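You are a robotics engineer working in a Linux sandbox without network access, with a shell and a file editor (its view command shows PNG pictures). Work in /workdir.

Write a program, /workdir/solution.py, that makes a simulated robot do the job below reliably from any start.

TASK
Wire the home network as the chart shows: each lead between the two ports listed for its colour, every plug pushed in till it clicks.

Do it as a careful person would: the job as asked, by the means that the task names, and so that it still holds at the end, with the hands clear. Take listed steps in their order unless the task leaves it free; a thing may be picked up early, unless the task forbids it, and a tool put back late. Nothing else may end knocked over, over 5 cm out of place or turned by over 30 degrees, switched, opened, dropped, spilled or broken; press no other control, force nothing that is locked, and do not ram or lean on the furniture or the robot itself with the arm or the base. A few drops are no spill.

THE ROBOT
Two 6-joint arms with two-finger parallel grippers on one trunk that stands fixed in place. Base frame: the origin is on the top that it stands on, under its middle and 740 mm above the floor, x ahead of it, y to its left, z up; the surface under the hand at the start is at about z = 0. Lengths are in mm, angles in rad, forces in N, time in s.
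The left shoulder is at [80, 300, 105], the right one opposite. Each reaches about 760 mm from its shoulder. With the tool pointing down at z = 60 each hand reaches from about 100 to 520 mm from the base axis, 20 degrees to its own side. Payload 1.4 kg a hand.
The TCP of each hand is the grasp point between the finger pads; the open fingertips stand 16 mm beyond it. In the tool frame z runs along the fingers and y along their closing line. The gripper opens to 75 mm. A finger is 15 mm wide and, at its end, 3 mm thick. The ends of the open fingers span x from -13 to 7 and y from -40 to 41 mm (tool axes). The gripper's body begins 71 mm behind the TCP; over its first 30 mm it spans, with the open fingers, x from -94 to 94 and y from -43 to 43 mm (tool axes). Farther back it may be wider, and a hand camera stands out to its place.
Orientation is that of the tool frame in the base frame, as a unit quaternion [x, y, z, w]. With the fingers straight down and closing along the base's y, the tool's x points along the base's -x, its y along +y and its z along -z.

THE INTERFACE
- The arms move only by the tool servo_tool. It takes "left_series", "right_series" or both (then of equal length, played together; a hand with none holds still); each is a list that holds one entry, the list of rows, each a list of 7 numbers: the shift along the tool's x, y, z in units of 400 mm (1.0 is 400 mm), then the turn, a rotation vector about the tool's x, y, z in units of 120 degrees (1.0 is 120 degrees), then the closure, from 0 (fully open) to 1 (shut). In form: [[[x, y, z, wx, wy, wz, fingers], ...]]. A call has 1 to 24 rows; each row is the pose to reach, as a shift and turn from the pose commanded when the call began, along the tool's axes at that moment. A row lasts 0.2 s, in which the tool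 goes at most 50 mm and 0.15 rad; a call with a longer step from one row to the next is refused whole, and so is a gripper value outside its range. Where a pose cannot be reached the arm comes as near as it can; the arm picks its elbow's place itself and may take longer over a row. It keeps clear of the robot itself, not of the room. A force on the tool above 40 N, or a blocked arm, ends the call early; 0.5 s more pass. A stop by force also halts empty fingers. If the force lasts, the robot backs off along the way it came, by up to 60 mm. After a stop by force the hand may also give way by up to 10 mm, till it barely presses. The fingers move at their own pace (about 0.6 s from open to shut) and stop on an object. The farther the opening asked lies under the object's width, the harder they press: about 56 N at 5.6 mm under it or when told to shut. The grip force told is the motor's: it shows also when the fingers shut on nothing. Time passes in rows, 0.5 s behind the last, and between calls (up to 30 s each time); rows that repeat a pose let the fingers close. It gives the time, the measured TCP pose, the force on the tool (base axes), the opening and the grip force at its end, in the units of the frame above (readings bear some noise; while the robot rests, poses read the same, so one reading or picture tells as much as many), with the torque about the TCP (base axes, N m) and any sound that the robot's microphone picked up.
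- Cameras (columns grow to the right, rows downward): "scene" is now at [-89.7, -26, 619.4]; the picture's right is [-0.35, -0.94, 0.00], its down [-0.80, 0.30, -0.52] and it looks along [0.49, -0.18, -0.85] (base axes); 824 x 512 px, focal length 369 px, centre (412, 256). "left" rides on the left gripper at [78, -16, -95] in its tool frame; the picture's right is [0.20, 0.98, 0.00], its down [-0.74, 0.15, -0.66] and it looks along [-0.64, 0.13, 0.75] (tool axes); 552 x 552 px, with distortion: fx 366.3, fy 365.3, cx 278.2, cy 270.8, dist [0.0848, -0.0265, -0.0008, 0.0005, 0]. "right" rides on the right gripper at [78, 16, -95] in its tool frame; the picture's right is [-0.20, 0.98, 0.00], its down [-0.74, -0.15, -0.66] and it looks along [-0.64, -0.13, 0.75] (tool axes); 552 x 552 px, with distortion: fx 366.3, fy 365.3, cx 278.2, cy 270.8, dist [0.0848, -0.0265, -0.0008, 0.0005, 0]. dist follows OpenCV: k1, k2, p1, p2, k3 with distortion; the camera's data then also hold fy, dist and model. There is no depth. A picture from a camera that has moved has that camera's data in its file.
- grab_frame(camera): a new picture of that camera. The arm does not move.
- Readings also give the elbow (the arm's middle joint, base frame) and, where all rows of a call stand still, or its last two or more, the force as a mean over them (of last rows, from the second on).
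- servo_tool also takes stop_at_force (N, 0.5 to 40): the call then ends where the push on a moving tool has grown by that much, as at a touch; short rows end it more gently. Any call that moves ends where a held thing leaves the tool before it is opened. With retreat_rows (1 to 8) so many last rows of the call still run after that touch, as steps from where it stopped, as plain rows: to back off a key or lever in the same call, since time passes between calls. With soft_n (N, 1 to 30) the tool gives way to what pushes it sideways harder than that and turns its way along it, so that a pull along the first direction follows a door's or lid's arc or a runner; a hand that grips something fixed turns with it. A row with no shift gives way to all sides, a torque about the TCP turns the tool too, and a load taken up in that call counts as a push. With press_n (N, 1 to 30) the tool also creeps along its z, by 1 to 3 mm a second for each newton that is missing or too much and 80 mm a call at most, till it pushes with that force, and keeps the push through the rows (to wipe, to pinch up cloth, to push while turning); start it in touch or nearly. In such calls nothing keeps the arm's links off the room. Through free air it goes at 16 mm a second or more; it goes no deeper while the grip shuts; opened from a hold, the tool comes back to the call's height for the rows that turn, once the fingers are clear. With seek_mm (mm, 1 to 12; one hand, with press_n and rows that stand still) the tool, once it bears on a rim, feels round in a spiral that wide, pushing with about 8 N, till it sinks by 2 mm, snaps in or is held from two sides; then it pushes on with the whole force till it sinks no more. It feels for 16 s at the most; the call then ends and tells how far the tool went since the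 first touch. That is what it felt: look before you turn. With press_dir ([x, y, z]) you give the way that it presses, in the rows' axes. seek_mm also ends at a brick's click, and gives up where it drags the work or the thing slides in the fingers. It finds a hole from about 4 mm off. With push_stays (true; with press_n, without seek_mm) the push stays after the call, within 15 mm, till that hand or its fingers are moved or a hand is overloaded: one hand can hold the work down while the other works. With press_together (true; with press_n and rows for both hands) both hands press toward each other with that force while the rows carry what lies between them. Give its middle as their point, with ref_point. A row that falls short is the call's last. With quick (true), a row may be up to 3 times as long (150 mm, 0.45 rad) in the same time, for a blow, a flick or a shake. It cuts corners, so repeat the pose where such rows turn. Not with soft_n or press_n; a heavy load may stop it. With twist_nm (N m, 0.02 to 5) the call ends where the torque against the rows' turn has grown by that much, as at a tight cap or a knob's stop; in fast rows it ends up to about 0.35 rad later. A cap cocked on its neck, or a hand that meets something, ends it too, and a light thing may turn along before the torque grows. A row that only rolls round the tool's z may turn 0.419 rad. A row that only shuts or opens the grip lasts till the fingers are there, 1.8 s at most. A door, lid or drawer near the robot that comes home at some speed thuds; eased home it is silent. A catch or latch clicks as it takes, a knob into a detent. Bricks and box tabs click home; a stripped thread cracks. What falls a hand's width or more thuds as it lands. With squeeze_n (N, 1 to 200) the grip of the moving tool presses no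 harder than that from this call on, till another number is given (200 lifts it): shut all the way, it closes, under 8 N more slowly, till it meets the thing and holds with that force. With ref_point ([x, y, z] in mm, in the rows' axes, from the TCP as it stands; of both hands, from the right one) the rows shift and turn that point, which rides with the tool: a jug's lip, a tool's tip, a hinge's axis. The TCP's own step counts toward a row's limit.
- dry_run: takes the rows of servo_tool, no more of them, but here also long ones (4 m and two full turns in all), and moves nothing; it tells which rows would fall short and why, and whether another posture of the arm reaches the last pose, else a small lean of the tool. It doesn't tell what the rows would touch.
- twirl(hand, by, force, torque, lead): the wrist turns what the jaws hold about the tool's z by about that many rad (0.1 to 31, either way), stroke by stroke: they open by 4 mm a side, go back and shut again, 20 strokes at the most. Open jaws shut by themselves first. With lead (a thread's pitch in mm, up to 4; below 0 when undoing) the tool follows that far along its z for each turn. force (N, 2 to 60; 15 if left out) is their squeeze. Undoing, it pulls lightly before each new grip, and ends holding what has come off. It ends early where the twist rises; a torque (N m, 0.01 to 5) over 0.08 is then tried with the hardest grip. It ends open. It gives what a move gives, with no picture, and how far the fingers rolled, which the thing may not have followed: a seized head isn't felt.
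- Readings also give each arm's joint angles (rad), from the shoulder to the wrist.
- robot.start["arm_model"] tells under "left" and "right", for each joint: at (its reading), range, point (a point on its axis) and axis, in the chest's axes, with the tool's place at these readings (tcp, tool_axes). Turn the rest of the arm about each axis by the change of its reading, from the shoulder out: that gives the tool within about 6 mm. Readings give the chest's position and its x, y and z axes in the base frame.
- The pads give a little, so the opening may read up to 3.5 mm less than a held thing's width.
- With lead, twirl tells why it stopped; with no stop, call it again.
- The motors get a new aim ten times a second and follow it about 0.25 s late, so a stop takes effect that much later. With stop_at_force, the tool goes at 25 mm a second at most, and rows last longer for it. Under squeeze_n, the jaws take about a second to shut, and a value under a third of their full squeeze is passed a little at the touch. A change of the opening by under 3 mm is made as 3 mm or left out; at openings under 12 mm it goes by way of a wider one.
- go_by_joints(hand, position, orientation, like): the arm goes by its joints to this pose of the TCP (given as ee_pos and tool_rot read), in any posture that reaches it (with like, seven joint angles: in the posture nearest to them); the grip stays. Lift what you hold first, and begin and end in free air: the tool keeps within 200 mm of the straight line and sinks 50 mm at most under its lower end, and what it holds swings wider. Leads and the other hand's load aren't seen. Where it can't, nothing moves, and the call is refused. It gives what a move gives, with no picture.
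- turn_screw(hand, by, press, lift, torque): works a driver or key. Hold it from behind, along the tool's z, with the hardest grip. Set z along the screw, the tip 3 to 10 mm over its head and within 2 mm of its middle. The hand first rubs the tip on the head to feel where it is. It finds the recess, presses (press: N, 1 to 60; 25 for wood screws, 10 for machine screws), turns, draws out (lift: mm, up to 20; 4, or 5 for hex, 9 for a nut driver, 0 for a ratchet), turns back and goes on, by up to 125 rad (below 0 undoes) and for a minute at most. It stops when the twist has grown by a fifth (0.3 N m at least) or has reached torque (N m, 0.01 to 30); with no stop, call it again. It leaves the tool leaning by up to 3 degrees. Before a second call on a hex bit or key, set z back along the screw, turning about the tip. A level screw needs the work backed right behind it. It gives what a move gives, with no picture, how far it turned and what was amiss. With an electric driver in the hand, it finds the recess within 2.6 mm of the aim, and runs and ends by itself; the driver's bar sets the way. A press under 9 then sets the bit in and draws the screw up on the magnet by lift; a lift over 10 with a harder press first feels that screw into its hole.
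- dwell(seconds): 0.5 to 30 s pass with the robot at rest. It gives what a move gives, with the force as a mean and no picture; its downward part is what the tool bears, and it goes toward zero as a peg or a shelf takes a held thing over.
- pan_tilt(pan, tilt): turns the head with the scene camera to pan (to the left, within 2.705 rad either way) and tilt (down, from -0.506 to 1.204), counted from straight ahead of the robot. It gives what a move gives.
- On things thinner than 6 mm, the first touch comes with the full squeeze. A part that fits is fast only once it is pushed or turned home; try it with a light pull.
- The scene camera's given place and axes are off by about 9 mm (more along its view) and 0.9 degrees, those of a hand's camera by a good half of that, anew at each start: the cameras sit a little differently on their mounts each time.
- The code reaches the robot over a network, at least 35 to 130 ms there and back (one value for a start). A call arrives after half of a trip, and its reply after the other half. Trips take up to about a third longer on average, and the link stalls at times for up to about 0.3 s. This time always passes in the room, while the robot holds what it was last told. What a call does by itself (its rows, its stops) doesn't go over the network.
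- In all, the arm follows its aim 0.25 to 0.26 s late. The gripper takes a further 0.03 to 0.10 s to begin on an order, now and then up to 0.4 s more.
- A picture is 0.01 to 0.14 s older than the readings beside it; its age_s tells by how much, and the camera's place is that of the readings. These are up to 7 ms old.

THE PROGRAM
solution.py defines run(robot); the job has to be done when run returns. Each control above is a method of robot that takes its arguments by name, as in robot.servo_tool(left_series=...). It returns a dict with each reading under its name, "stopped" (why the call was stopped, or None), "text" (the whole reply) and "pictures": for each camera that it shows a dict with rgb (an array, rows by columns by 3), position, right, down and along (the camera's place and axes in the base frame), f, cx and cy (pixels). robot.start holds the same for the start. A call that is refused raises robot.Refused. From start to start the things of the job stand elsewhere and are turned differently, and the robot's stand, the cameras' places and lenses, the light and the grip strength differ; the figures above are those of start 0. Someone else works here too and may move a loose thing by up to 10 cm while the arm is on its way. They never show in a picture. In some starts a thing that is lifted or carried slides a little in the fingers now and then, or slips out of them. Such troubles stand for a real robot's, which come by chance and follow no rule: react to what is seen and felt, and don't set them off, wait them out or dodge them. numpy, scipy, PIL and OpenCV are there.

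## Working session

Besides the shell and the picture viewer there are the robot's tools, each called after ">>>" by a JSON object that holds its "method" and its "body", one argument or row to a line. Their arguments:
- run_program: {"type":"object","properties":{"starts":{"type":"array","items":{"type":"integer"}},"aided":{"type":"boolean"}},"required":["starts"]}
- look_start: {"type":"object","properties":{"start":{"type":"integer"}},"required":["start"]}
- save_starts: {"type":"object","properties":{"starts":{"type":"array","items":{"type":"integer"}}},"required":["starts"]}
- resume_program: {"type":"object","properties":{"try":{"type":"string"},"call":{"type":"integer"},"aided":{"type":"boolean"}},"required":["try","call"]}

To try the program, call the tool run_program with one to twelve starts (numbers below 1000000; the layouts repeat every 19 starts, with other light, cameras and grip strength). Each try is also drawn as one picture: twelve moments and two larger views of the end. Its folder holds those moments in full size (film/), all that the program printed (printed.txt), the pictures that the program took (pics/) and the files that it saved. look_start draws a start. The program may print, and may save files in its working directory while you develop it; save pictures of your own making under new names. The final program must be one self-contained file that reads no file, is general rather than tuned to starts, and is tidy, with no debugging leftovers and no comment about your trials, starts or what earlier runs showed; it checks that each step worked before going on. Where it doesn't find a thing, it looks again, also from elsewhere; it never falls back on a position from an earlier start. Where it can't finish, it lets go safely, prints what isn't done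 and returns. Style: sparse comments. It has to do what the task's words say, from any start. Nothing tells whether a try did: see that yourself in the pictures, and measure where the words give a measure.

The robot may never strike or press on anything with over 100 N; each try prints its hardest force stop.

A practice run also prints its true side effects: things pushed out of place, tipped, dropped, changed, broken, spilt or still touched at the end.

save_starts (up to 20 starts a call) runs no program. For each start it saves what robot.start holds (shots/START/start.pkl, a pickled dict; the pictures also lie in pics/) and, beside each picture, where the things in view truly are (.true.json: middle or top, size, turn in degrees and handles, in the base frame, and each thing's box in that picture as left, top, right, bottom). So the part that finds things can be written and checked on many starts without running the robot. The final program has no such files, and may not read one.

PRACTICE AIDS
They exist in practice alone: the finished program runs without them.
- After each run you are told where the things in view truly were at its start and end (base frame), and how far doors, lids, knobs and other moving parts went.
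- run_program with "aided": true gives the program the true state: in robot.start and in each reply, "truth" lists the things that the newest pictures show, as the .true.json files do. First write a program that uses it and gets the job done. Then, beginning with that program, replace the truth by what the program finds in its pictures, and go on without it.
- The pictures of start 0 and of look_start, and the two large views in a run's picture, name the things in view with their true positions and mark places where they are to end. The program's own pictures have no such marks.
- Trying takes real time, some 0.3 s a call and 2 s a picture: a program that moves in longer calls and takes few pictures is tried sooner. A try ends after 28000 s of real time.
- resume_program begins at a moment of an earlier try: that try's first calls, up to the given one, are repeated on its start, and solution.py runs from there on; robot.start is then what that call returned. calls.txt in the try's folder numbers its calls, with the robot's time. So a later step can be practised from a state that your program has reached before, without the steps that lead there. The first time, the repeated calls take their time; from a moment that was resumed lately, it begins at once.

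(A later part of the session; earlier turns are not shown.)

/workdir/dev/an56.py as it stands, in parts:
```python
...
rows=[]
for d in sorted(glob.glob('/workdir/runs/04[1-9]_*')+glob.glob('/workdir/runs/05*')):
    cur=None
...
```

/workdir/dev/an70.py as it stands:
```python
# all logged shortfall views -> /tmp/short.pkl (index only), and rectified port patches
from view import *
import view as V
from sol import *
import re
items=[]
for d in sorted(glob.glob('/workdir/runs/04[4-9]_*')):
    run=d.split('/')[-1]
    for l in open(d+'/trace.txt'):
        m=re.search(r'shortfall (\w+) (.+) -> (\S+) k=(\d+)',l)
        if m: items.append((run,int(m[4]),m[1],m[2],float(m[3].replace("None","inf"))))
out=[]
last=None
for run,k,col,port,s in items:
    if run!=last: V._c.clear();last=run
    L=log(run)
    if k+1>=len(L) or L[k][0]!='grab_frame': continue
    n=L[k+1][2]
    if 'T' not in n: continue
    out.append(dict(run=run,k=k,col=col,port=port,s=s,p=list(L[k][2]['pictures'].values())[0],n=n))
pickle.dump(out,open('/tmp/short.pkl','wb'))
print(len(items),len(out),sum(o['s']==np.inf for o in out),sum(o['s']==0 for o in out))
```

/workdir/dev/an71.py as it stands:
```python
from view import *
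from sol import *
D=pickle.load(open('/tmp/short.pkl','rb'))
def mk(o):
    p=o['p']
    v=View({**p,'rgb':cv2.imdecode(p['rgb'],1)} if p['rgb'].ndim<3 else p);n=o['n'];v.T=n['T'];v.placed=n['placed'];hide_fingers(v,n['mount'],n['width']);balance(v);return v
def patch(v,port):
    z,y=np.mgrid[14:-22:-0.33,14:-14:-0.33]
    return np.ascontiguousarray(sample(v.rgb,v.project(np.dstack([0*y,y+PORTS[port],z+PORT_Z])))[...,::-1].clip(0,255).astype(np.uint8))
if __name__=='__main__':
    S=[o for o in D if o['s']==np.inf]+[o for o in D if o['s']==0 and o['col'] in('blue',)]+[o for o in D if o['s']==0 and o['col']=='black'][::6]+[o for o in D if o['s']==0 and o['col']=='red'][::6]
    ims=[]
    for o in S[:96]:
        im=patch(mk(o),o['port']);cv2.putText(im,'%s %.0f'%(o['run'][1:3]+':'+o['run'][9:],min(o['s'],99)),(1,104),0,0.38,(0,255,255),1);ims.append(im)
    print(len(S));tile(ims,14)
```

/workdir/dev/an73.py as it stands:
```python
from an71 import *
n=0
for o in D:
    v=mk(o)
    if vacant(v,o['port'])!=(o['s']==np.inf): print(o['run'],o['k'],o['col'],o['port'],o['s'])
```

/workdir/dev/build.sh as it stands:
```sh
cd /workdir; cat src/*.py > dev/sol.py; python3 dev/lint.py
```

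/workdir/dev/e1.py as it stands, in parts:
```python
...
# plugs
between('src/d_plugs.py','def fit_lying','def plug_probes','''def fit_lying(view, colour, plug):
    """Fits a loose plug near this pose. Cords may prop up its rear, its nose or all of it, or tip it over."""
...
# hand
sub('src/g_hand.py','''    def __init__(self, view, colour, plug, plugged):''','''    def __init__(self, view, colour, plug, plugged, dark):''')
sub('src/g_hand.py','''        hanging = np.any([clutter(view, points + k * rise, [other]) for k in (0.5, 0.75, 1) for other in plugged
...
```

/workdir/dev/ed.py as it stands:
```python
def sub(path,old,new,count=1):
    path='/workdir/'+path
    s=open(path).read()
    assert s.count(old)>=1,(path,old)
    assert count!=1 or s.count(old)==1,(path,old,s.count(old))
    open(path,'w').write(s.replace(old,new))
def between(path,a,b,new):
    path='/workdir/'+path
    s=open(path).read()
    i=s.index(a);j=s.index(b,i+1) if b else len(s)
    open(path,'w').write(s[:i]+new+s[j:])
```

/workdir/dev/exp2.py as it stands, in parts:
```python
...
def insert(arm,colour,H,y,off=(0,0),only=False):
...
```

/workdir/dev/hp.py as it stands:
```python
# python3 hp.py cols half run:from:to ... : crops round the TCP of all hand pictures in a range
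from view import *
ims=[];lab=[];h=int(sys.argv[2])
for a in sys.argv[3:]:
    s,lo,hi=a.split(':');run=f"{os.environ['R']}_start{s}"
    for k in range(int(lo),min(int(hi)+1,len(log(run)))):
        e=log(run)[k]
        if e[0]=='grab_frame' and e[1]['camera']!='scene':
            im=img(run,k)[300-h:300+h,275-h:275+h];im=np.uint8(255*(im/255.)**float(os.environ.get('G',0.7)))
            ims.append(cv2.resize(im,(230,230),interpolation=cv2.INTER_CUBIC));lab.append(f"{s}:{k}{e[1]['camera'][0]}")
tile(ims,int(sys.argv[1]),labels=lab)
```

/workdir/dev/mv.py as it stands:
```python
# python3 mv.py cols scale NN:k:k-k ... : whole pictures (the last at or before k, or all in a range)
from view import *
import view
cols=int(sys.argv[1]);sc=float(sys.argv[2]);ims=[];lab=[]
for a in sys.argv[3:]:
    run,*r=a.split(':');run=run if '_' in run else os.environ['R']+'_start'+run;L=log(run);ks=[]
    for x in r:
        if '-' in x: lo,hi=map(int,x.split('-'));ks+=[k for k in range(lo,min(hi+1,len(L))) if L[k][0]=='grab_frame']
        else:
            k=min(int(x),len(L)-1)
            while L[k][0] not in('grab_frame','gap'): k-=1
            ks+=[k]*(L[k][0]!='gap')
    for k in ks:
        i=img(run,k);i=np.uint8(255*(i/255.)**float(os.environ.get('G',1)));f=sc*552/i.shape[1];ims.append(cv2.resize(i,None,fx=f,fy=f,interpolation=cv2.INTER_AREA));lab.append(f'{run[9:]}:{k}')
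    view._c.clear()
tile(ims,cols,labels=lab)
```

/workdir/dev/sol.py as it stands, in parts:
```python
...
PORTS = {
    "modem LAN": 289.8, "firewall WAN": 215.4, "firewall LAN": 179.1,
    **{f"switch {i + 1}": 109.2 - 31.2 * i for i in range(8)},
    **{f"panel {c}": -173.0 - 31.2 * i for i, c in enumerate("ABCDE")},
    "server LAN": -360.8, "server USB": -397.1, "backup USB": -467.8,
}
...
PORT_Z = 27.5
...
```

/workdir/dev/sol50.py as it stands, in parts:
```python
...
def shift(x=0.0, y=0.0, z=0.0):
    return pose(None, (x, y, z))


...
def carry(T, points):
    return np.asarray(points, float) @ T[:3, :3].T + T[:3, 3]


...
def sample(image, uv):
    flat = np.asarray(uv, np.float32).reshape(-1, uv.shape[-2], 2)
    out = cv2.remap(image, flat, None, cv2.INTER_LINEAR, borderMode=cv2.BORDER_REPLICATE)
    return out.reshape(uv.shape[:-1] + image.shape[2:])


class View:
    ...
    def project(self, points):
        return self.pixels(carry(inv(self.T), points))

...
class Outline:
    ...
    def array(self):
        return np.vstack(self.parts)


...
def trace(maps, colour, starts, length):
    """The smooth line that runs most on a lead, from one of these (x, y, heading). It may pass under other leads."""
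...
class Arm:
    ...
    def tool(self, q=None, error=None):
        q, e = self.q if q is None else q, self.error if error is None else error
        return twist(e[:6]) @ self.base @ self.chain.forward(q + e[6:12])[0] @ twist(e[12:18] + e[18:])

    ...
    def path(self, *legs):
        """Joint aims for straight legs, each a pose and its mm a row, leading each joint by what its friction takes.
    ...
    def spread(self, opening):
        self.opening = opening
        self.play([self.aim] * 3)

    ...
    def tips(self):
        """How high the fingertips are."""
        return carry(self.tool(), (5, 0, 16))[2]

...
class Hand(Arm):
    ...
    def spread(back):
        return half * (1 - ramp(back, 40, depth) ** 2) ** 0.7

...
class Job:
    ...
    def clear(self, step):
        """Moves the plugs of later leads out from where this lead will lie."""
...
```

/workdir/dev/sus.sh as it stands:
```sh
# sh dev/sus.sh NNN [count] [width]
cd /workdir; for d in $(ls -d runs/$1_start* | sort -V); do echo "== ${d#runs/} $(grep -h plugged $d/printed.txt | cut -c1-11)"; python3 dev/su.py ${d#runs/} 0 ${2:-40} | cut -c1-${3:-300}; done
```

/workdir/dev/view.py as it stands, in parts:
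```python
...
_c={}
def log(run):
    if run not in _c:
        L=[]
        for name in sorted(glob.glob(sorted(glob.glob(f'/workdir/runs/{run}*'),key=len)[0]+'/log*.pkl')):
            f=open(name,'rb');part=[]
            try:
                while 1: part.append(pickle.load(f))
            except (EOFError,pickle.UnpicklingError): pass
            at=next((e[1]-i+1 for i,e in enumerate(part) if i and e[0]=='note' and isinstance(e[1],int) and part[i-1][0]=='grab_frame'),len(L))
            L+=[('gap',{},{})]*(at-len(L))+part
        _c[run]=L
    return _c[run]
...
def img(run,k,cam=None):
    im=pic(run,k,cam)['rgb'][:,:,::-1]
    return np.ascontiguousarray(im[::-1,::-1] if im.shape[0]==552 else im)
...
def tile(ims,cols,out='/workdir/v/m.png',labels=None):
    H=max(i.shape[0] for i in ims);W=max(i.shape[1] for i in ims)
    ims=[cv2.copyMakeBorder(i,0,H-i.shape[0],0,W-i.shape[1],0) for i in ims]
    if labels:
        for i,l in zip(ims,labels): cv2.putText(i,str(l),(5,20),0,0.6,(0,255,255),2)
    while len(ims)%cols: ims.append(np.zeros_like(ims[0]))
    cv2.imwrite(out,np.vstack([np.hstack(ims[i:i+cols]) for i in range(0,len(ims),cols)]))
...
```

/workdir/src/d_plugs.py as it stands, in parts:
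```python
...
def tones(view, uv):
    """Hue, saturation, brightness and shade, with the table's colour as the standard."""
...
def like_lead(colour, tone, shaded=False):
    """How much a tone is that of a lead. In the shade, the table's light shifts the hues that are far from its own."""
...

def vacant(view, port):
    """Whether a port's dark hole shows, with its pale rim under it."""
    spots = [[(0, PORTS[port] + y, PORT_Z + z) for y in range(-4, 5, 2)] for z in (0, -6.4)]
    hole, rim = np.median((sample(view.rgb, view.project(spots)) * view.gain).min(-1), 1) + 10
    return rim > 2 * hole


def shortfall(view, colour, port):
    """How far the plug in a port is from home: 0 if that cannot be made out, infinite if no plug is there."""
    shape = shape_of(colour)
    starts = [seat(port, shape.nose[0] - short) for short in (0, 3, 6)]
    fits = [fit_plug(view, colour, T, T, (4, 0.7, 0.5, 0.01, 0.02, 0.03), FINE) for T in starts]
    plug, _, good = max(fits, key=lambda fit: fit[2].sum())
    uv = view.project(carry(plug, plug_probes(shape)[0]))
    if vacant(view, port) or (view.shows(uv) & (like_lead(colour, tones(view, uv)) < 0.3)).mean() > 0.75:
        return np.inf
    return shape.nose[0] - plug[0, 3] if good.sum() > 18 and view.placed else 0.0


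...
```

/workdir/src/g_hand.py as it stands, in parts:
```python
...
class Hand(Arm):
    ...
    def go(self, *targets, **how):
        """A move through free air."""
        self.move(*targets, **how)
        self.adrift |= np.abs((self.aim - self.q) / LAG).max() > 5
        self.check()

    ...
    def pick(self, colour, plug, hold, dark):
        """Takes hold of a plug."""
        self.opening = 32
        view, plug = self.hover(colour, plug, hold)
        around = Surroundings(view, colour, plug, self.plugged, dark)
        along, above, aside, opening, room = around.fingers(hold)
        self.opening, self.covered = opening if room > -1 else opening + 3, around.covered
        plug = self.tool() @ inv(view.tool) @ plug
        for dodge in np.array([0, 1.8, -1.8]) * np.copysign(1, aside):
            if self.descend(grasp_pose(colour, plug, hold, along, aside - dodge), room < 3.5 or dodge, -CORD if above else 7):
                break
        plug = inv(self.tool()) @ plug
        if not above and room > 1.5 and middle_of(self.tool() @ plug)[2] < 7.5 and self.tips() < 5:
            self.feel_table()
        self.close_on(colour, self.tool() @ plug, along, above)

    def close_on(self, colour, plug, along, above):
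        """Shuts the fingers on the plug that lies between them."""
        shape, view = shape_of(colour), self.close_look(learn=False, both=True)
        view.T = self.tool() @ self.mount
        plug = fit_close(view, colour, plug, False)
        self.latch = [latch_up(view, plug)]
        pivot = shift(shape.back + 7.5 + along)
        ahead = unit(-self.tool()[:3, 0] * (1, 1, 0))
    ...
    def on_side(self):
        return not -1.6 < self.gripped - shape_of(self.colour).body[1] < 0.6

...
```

View /workdir/v/m.png

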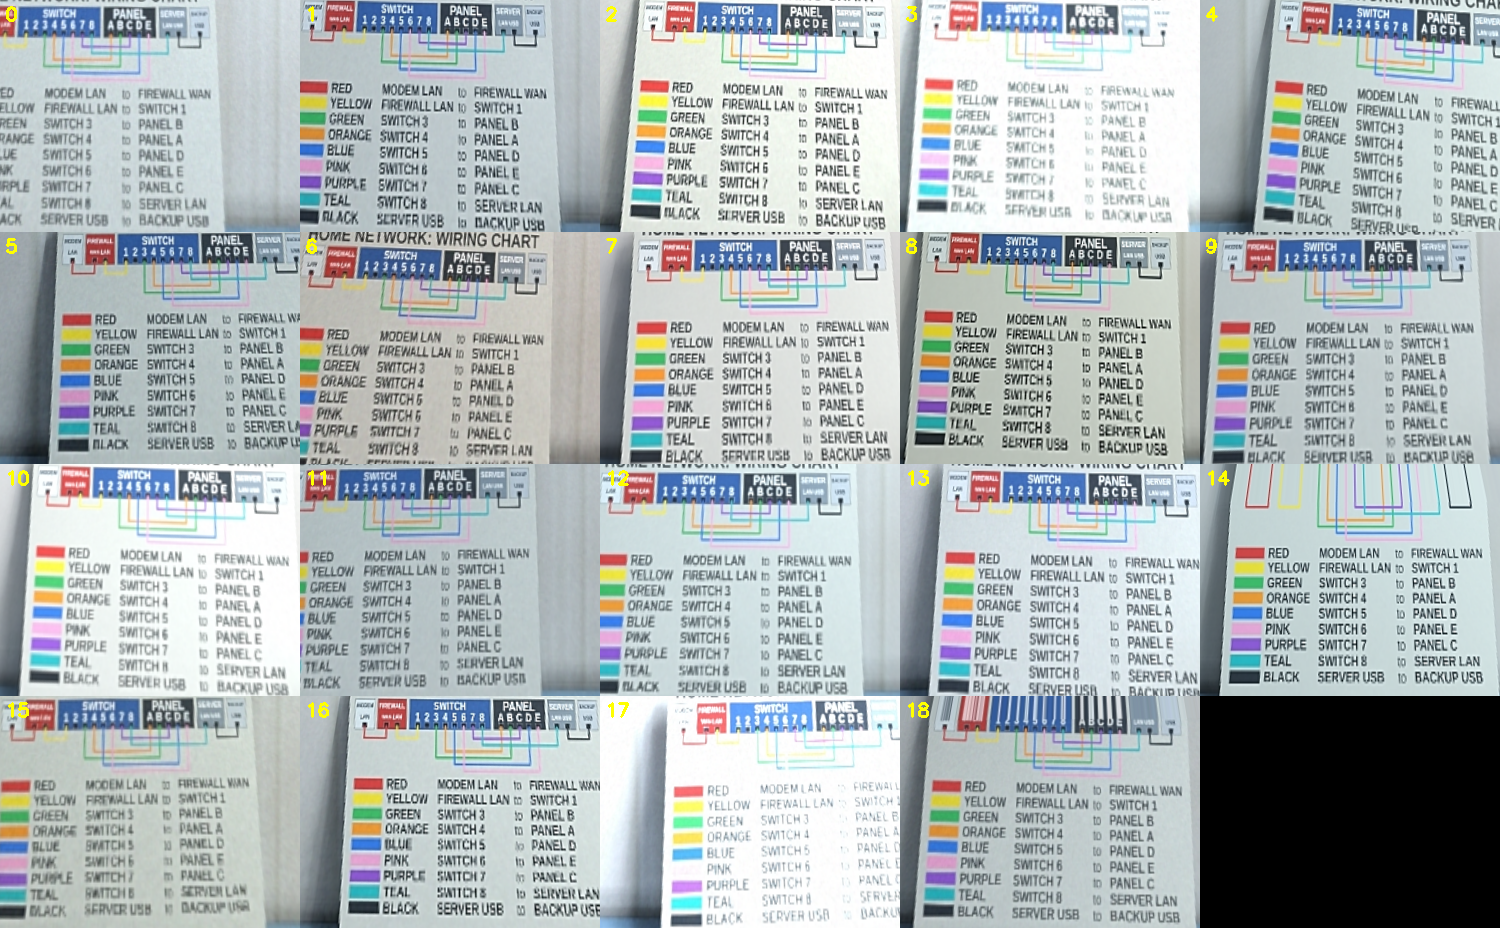

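```bash
cd /workdir/dev && R=050 python mv.py 4 0.67 185:2908 183:2089 183:2096 189:1297 189:1322 189:1335 189:1349 189:1356; grep -H "arm was stopped" ../runs/050_*/trace.txt; cd ..; sh dev/sus.sh 050 2>&1 | cut -c1-200 | grep -E "==|!!|push|FETCH" | sed -n 16,200p
```

```text
../runs/050_start189/trace.txt:1339 1176   move_plug MISHAP the arm was stopped
../runs/050_start189/trace.txt:1339 1176  plug_end MISHAP the arm was stopped
== 050_start185 plugged 18 
655 pink R <-30 -276 2|-39 3> !!fingers:no room for fing
1495 black FETCH <-71 -171 4|-92 0> !!fetch:cord is out of r
1495 black FETCH <2 -105 7|-31 5> w4.0 lay<-112 -348 4|0 0>
1797 black FETCH <-123 -182 5|99 0> w3.8 lay<-92 -360 4|0 0> [next CROSSED]
2043 black R <-90 -296 0|105 -1> at12 w17.7 BEAR17.3 !!turn_over:is held too near lay<-196 -224 4|100 0>
== 050_start186 plugged 18 
840 teal R <-182 -400 7|-97 1> w16.4 BEAR16.2 w14.1@11 > seLAN,,.,,.,,.,,.,,.,,.,,.,,., !!plug_in:missed its port lay<-176 -300 6|-85 0> short:seLAN=inf
1061 black R <-129 -325 1|75 -0> w15.5 > seUSB,,.,...,, push*
1144 blue R <-193 -39 3|-50 -3> at12 w13.9 > paD,,.,...,, push*
== 050_start187 plugged 18 
460 green L <-169 -48 6|76 -1> light h-25 w13.6 LEAN<-104 0 6|55 0> BEAR13.6 held<28 -0 13|-0 -12> > sw3,,,.,...,, push.*
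833 teal R <-125 -332 6|-75 -3> w13.6 > seLAN,,.,...,, push*
== 050_start188 plugged 18 
587 pink R <-85 -278 5|26 -3> at12 room1.6 w13.6 > sw6,,.,...,, push*
781 teal R <-81 -327 5|-61 -4> w13.9 > seLAN,,.,...,, push*
1179 orange L <-29 104 6|51 -2> at9 shallow room2.6 w13.6@4 > sw4,,.,...,, push*
1328 red FETCH <-102 -69 5|-45 3> w4.0 lay<-100 220 6|0 0>
== 050_start189 plugged 18 
1232 orange FETCH <-75 40 11|55 -6> L w0.0@12 L w0.0@12 L w0.0@12 !!pinch:grip missed, or 
1272 orange FETCH <-73 39 9|53 -6> L w0.6@13 L w0.0@12 w0.0 !!pinch:grip missed, or 
1309 orange L <-74 39 9|54 -6> room0.7 COV l0.6 w13.9 l0.5 STOP !!move_plug:arm was stopped lay<-168 68 6|0 0>
1415 orange FETCH <-270 49 4|109 0> w4.1 lay<-204 4 6|0 0>
2183 red L <-96 253 1|-15 2> l0.9 w11.9 l0.6 STATION<-185 120 110|-76 -30> SPIN01 w7.2 w13.6 STUDY l3.1 l3.4 > moLAN,,,.,...,, push*
== 050_start190 plugged 18 
802 black R <-51 -334 2|44 1> w15.7 > seUSB,,.,,.,,.,,.,,.,,.,,.,,., !!plug_in:missed its port lay<-148 -288 4|85 0> short:seUSB=inf
908 black R <-149 -292 4|84 1> w15.7 > seUSB,,.,...,, push*
979 teal R <-185 -324 7|-88 -2> room2.1 w13.7 > seLAN,,.,...,, push*
1480 yellow FETCH <-98 267 3|27 1> w4.0 lay<-120 136 6|0 0>
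== 050_start191 plugged 18 
598 green R <-137 -232 5|-56 -3> room-0.8 COV w0.0@8 w0.0@7 w0.7@7 w0.0@7 !!pick:grip missed
902 pink R <-156 -228 5|-106 2> light h25 at12 shallow l0.8 w13.7@3 STUDY l1.7 l1.0 !!turn_over:is held too near lay<-172 -260 6|-55 0>
999 pink R <-129 -236 -0|-83 11> h22 room-1.1 w13.7 > paE,,.,...,, push*
== 050_start192 plugged 18 
826 teal R <-137 -320 5|-74 -1> w13.9 > seLAN,,.,...,, push.*
1073 orange L <-60 97 7|58 -1> shallow w17.8@4 BEAR14.8 > sw4,,.,..., !!plug_in:is not in its po lay<-172 40 6|55 0> short:sw4=inf
1302 red L <-161 74 12|90 -6> light h-25 at12 room0.9 l0.1 w14.7 BEAR13.9 l0.2 LEAN<-100 260 6|0 0> BEAR13.9 l0.2 held<22 0 8|-1 -6> STUDY l0.7 l0.3 !!turn_over:is held too near lay<-100 260 6|0 0>
== 050_start193 plugged 18 
711 green L <-170 -38 5|77 -1> light h-25 w13.9 LEAN<-92 0 6|55 0> BEAR13.9 held<32 0 12|-0 -10> > sw3,,,.,...,, push*
1361 blue R <-172 9 15|2 -6> w13.9@6 > paD,,.,,.,,.,,.,,.,,.,,.,,., !!plug_in:missed its port lay<-184 44 6|0 0> short:paD=inf
1737 blue R <-187 48 15|8 -7> w13.9@6 > paD,,.,,.,,.,,.,,.,,.,,.,,., !!plug_in:missed its port lay<-160 12 6|0 0> short:paD=inf
1956 blue R <-163 15 19|9 -6> w13.9@6 > paD,,.,,.,,.,,.,,.,,.,...,, push*
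2211 blue R <0 -268 5|-9 1> !!fingers:no room for fing
2219 blue R <0 -268 5|-9 1> h22 !!fingers:no room for fing
2233 blue FETCH <0 -268 5|-9 1> w3.8 lay<-232 -48 6|100 0>
== 050_start194 plugged 18 
624 pink R <-48 -284 3|-46 1> at12 w13.8 > paE,,.,...,, push*
920 black FETCH  w4.0 lay<-196 -292 4|100 0>
970 black R <-182 -293 1|96 0> at-1 !!descend:fingers met some
1097 teal R <-147 -316 3|-63 -1> h22 w13.8 > seLAN,,,.,...,, push*
1285 orange L <-18 70 8|6 -3> !!fingers:no room for fing
1293 orange L <-18 70 8|6 -3> h22 !!fingers:no room for fing
1298 orange FETCH <-18 70 8|6 -3> w3.8 lay<-120 72 6|0 0>
1407 orange R <-112 34 5|73 -2> at12 room1.5 w13.8 > sw4,,,.,...,, push*
```

View /workdir/v/m.png

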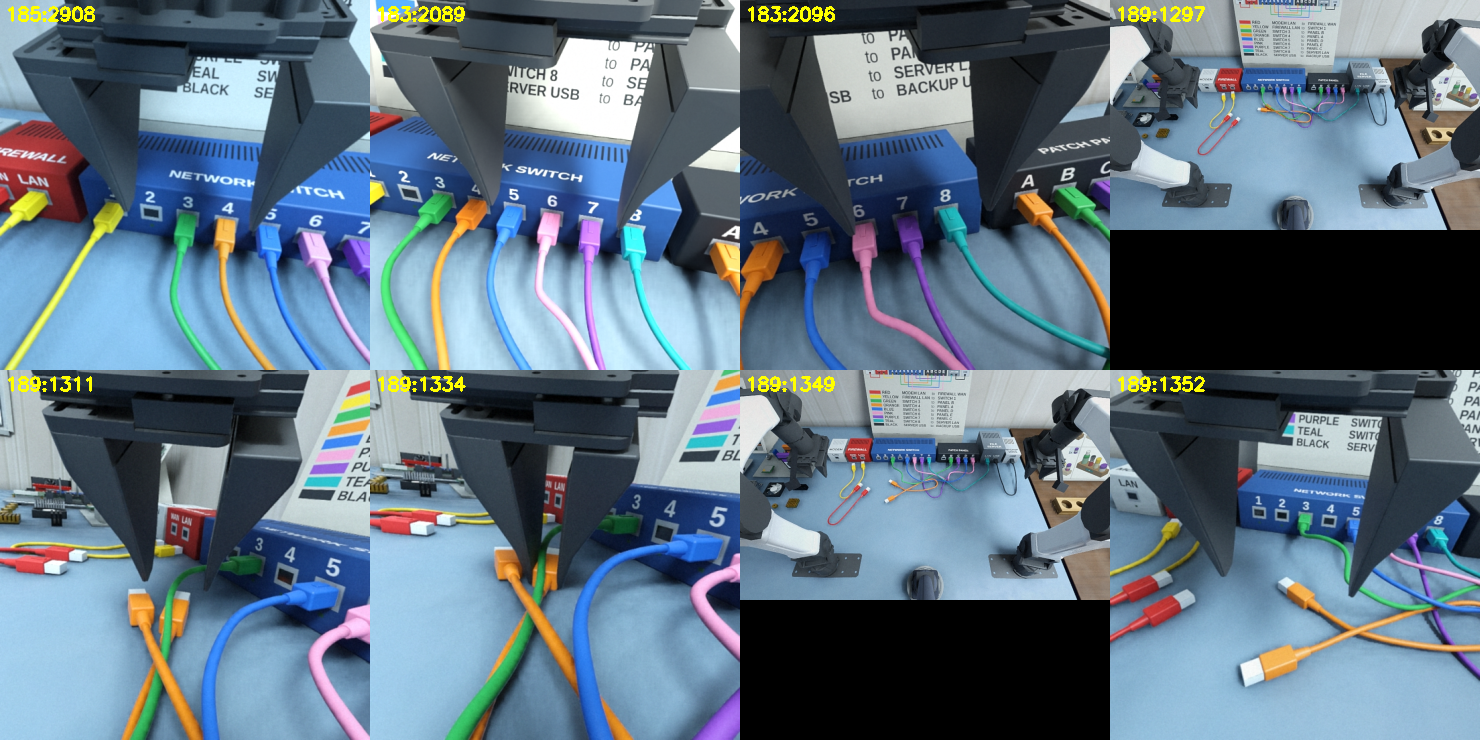

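```bash
cd /workdir && awk '$1>=1355 && $1<=1445' runs/050_start193/trace.txt | cut -c1-150; awk '$1>=1956 && $1<=2050' runs/050_start193/trace.txt | cut -c1-150;  awk '$1>=950 && $1<=1040' runs/050_start183/trace.txt | cut -c1-150; cd dev; R=050 python hp.py 6 110 193:1361:1410 183:965:985
```

```text
1360  872   locate -> (<-172.2 9.4 14.7 | 2 -6 -6>) 
1361  900   pick R blue <-172.2 9.4 14.7 | 2 -6 -6> (0.52,0.00) False
1367  900    fingers -> (3,False,1.50,27.80,5.44) 
1371  900    latch_up -> 3.05 
1374  915    shut R 4 -> None w 13.9 z 6.4
1376  917    shut R 20 -> None w 13.7 z 6.4
1379  917    refit R -> (<-177.5 7.9 18.7 | 3 -7 -1>,0.76) held <30.6 -0.3 10.7 | 0 -3 0>
1379  917    latch_up -> 3.16 
1383  924   plug_in R panel D
1388  924    refit R -> (<-17.5 -265.4 42.3 | 0 -0 0>,0.67) held <30.5 -0.4 10.9 | 0 -4 0>
1391  924     offset R panel D -> [-0.51 -0.25 14.34] 
1392  930    gauge R panel D -> None held <31.5 -0.5 10.6 | 0 -4 0>
1395  930    offset R panel D -> [-1.72 0.57 -0.61] 
1396  936    rock R panel D 12 4 2 0 -> True -265.0
1398  936    offset R panel D -> [-0.48 0.25 -0.25] 
1401  936    offset R panel D -> [-0.59 -0.64 0.77] 
1402  944    rock R panel D 12 4 2 0 -> True -262.0
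1404  944    offset R panel D -> [0.48 -0.95 1.35] 
1407  944    offset R panel D -> [0.54 0.87 1.48] 
1408  950    rock R panel D 12 4 2 0 -> True -261.0
1410  950    offset R panel D -> [1.39 0.42 1.88] 
1413  950    offset R panel D -> [1.59 -1.03 -0.88] 
1414  957    rock R panel D 12 4 2 0 -> True -253.0
1416  957    offset R panel D -> [2.41 -1.27 -0.49] 
1419  957    offset R panel D -> [2.01 2.62 0.72] 
1420  964    rock R panel D 12 4 2 0 -> True -251.0
1422  964    offset R panel D -> [1.89 3.16 0.73] 
1425  964    offset R panel D -> [2.51 -1.36 0.49] 
1426  971    rock R panel D 12 4 2 0 -> True -248.0
1428  971    offset R panel D -> [2.74 -1.13 1.04] 
1431  971    offset R panel D -> [1.85 0.05 3.00] 
1432  978    rock R panel D 12 4 2 0 -> True -263.0
1434  978    offset R panel D -> [1.79 0.04 3.00] 
1437  978    offset R panel D -> [2.90 0.07 -1.87] 
1438  985    rock R panel D 12 4 2 0 -> True -238.0
1440  985    offset R panel D -> [3.67 -0.42 -0.70] 
1440  985   plug_in MISHAP the plug missed its port
1440  985  plug_end MISHAP the plug missed its port
1440  985  put_down R
1443  994   lay R <-184.0 44.0 6.0 | 0 0 0>
1956 1173   pick R blue <-163.4 14.6 19.0 | 9 -6 0> (0.52,0.00) False
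1962 1173    fingers -> (3,False,0.00,24.80,5.46) 
1966 1173    latch_up -> 2.82 
1969 1187    shut R 4 -> None w 13.9 z 5.8
1971 1190    shut R 20 -> None w 13.7 z 5.8
1974 1190    refit R -> (<-164.3 14.3 18.5 | 10 -6 -0>,0.86) held <32.2 -0.1 10.6 | 1 -3 -0>
1974 1190    latch_up -> 2.95 
1978 1198   plug_in R panel D
1983 1198    refit R -> (<-15.9 -265.4 42.3 | 0 -0 0>,0.61) held <32.2 -0.2 10.8 | 0 -3 -0>
1986 1198     offset R panel D -> [0.41 1.44 14.51] 
1987 1204    gauge R panel D -> None held <32.3 -0.2 10.7 | 0 -3 -0>
1990 1204    offset R panel D -> [0.97 1.10 0.55] 
1991 1210    rock R panel D 12 4 2 0 -> True -261.0
1993 1210    offset R panel D -> [0.56 1.91 0.48] 
1996 1210    offset R panel D -> [1.19 -0.17 -0.24] 
1997 1217    rock R panel D 12 4 2 0 -> True -252.0
1999 1217    offset R panel D -> [1.82 -0.84 0.02] 
2002 1217    offset R panel D -> [1.59 -0.10 1.78] 
2003 1224    rock R panel D 12 4 2 0 -> True -250.0
2005 1224    offset R panel D -> [1.77 0.05 1.50] 
2008 1224    offset R panel D -> [1.83 -0.32 -0.77] 
2009 1231    rock R panel D 12 4 2 0 -> True -243.0
2011 1231    offset R panel D -> [2.51 -0.62 -0.34] 
2014 1231    offset R panel D -> [2.38 0.41 -0.33] 
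2015 1238    rock R panel D 12 4 2 0 -> True -250.0
2017 1238    offset R panel D -> [3.06 -0.27 -0.28] 
2020 1238    offset R panel D -> [2.63 0.07 -0.29] 
2021 1246    rock R panel D 20 4 2 4 -> True -420.0
2023 1246     look R False -> . NOT PLACED
2023 1246    offset R panel D -> [8.87 -2.11 2.45] 
2024 1250    rock R panel D 18 11.00 3 4 -> True -383.0
2025 1254    rock R panel D 24 11.00 3 7 -> True -449.0
2026 1258    rock R panel D 24 11.00 3 11 -> True -461.0
2029 1258     offset R panel D -> [9.96 -0.19 -0.56] 
2032 1258     offset R panel D -> [10.13 -0.26 -0.66] 
2033 1264    lodged R panel D -> True 
2033 1264    push_home R panel D blue 0.77
2040 1273     shut R 20 -> None w 13.4 z 20.8
2043 1278     rock R panel D 24 11.00 3 3 -> True -422.0 snap
2046 1283  plug_end blue 0
2046 1283   locate blue
2049 1283    overview  -> None k=2048
2049 1283    cord blue -> . 414 [-28.00 -262.60] [-9.96 -273.52]
 951  863    spin L R <0.0 4.0 -1.0 | 0 0 0> 0 -0.00
 956  894     shut L 20 -> None w 11.0 z 93.7
 958  896     take_back R <-185.4 17.4 108.7 | 103 -30 0>
 960  900       align R -> None 
 963  906      shut R 20 -> None w 13.7 z 82.5
 963  906     take_back -> None held <33.7 0.0 11.0 | 0 -1 0>
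 965  908    study
 969  908     refit R -> (<-182.3 20.3 112.0 | 103 -10 -0>,0.77) held <33.7 -0.2 11.8 | -0 -1 -0>
 969  908     latch_up -> 2.06 
 974  908     refit R -> (<-185.0 19.3 105.7 | 103 -30 1>,0.57) held <33.8 0.0 11.6 | 0 -1 -0>
 974  908     latch_up -> 2.89 
 980  928   plug_in R panel D
 985  928    refit R -> (<-18.2 -264.3 42.8 | 1 -3 0>,0.53) held <32.3 0.5 13.0 | 1 -5 -0>
 988  928     offset R panel D -> [-7.42 1.86 11.94] 
 989  935    gauge R panel D -> None held <40.5 -0.2 10.5 | 1 -5 -0>
 992  935    offset R panel D -> [0.17 0.70 0.60] 
 993  941    rock R panel D 12 4 2 0 -> True -252.0
 995  941    offset R panel D -> [1.23 0.22 1.18] 
 998  941    offset R panel D -> [1.31 -0.17 0.82] 
 999  948    rock R panel D 12 4 2 0 -> True -249.0
1001  948    offset R panel D -> [2.44 -0.16 2.12] 
1004  948    offset R panel D -> [2.55 1.10 1.77] 
1005  955    rock R panel D 12 4 2 0 -> True -247.0
1007  955    offset R panel D -> [3.07 0.96 1.96] 
1010  955    offset R panel D -> [3.09 -0.29 -0.09] 
1011  962    rock R panel D 12 4 2 0 -> True -235.0
1013  962    offset R panel D -> [4.32 -0.16 1.26] 
1016  962    offset R panel D -> [4.52 0.69 1.09] 
1017  969    rock R panel D 12 4 2 0 -> True -233.0
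1019  969    offset R panel D -> [4.87 0.53 1.39] 
1020  974    rock R panel D 18 11.00 3 4 -> True -380.0
1021  978    rock R panel D 24 11.00 3 7 -> True -459.0
1022  982    rock R panel D 24 11.00 3 11 -> True -468.0
1025  982     offset R panel D -> [6.18 1.82 -1.94] 
1028  982     offset R panel D -> [6.25 4.72 -1.23] 
1029  988    lodged R panel D -> True 
1029  988    push_home R panel D blue 0.77
1032  994      align R -> None 
1038 1001     shut R 20 -> None w 13.5 z 20.8
```

View /workdir/v/m.png

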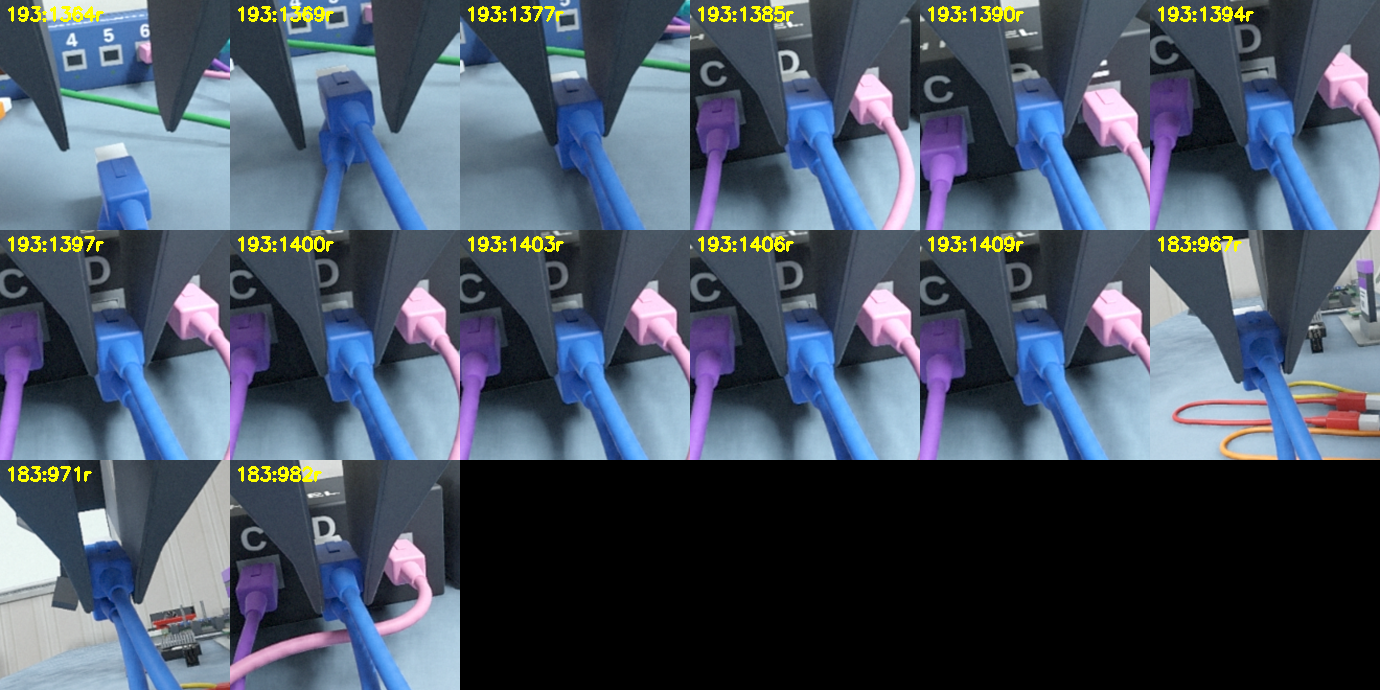

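```bash
cd /workdir/dev && cat > an75.py <<'E'
from view import *
import view as V,re
def P(s): return np.array(s.replace('|',' ').split(),float)
R=[]
for d in sorted(glob.glob('/workdir/runs/04[6-9]_*')+glob.glob('/workdir/runs/05*')):
    run=d.split('/')[-1];st=0
    for l in open(d+'/trace.txt'):
        w=l.split()
        if w[2]=='pick' and w[3] in 'LR': col=w[4];st=1;p0=P(l.split('<')[1].split('>')[0]);z1=None
        if 'MISHAP' in l: st=0
        if w[2]=='shut': wd,z=float(w[-3]),float(w[-1]);z1=z if z1 is None else z1
        if w[2]=='refit' and st:
            st=0;a,b=[P(x) for x in re.findall('<([^>]*)>',l)]
            mid=a[2]+27*np.sin(np.radians(a[4]))
            R.append((run,int(w[0]),col,mid,z,mid-z,p0[2]+27*np.sin(np.radians(p0[4])),wd,z1))
A=np.array([r[3:] for r in R]);print(len(A));print(np.percentile(A[:,2],[1,10,50,90,95,99]).round(1),np.percentile(A[:,0],[1,10,50,90,95,99]).round(1))
S=sorted([r for r in R if r[3]>13.5 or r[5]>10],key=lambda r:-r[3])[:32]
ims=[]
for r in S:
    run,k=r[:2];L=log(run)
    while L[k][0]!='grab_frame': k-=1
    im=img(run,k)[215:395,185:365];im=np.uint8(255*(im/255.)**0.7).copy();V._c.clear()
    cv2.putText(im,'%s:%s:%d'%(run[1:3],run[9:],k),(2,14),0,0.5,(0,255,255),1);cv2.putText(im,'z%.0f t%.0f est%.0f w%.1f'%(r[3],r[4],r[6],r[7]),(2,32),0,0.48,(0,255,255),1);ims.append(im)
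tile(ims,8)
E
python an75.py
```

```text
1317
[-3.6  2.3  5.3  6.2  6.7  9. ] [ 3.2  4.7  6.   7.   8.2 15.8]
```

View /workdir/v/m.png

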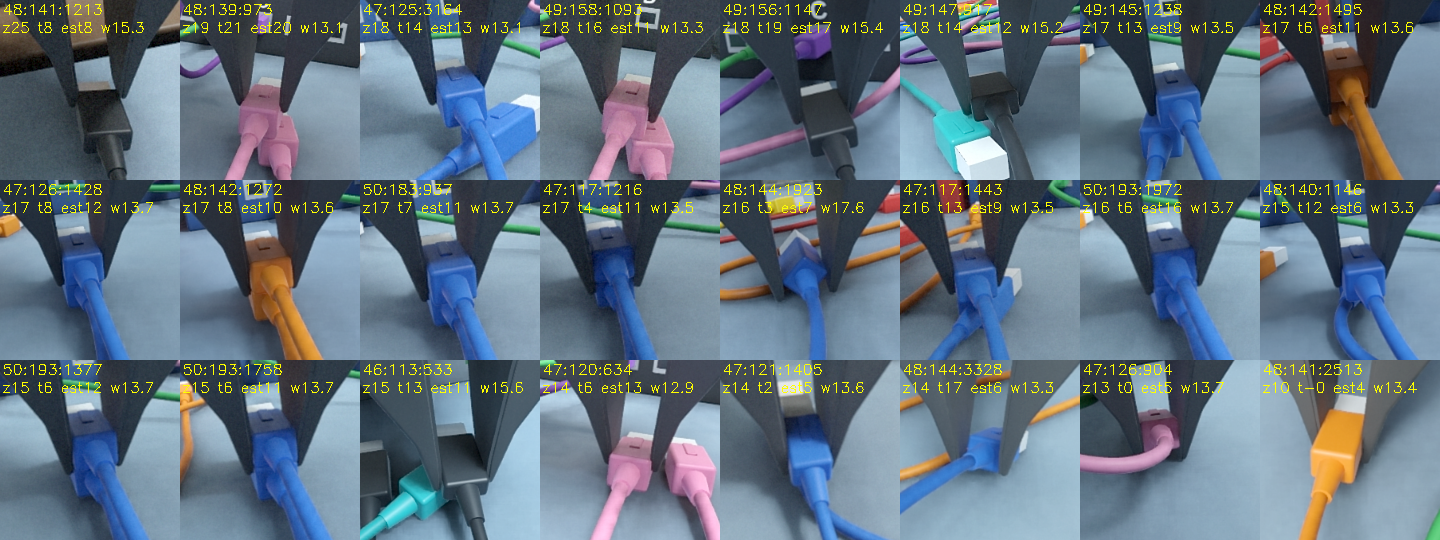

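```bash
cd /workdir/dev && cat > /tmp/e3.py <<'E'
import sys;sys.path.insert(0,'/workdir/dev')
from ed import *
between('src/d_plugs.py','def vacant(','def shortfall(','''def vacant(view, colour, port):
    """Whether a port's dark hole shows, with its pale rim under it."""
    uv = view.project([[(0, PORTS[port] + y, PORT_Z + z) for y in range(-4, 5, 2)] for z in (0, -6.4)])
    hole, rim = np.median((sample(view.rgb, uv) * view.gain).min(-1), 1) + 10
    return rim > 2 * hole and like_lead(colour, tones(view, uv[1])).mean() < 0.5


''')
sub('src/d_plugs.py','if vacant(view, port) or','if vacant(view, colour, port) or')
sub('src/g_hand.py','''        self.close_on(colour, self.tool() @ plug, along, above)
''','''        self.close_on(colour, self.tool() @ plug, along, above)
        plug = self.tool() @ self.held
        if carry(plug, (-27, 0, 0))[2] > 14 and self.tips() < 10 and not self.on_side():
            # It lies on another plug, which the fingers have caught as well.
            self.held = None
            self.spread(self.width + 8)
            self.go(shift(0, 0, 14.5 - self.tips()) @ self.tool(), pace=3)
            self.close_on(colour, plug, along, True)
''')
E
python /tmp/e3.py; cd .. && sh dev/build.sh; cd dev; sed -i "s/'\/workdir\/runs\/04\[4-9\]_\*')/'\/workdir\/runs\/04[4-9]_*')+glob.glob('\/workdir\/runs\/05*')/" an70.py; python an70.py; sed -i "s/vacant(v,o\['port'\])/vacant(v,o['col'],o['port'])/" an73.py; python an73.py; cat > an76.py <<'E'
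from an71 import *
for o in D:
    if (o['run'],o['k'],o['port'])==('050_start185',2908,'switch 4'): print(shortfall(mk(o),o['col'],o['port']))
E
python an76.py
```

```text
1127 1108 66 130
045_start112 2291 red firewall WAN 0.0
047_start121 2368 red firewall WAN 0.0
047_start125 3234 blue switch 5 0.0
048_start139 1839 blue switch 5 0.0
048_start139 2317 blue switch 5 0.0
048_start139 2809 blue switch 5 0.0
048_start144 2252 blue switch 5 0.0
048_start144 2698 blue switch 5 0.0
048_start144 3101 blue switch 5 0.0
048_start144 3390 blue switch 5 0.0
049_start154 1169 orange switch 4 inf
049_start154 1896 blue switch 5 0.0
049_start158 1701 blue switch 5 0.0
049_start177 1375 blue switch 5 0.0
050_start185 2908 orange switch 4 inf
inf
```

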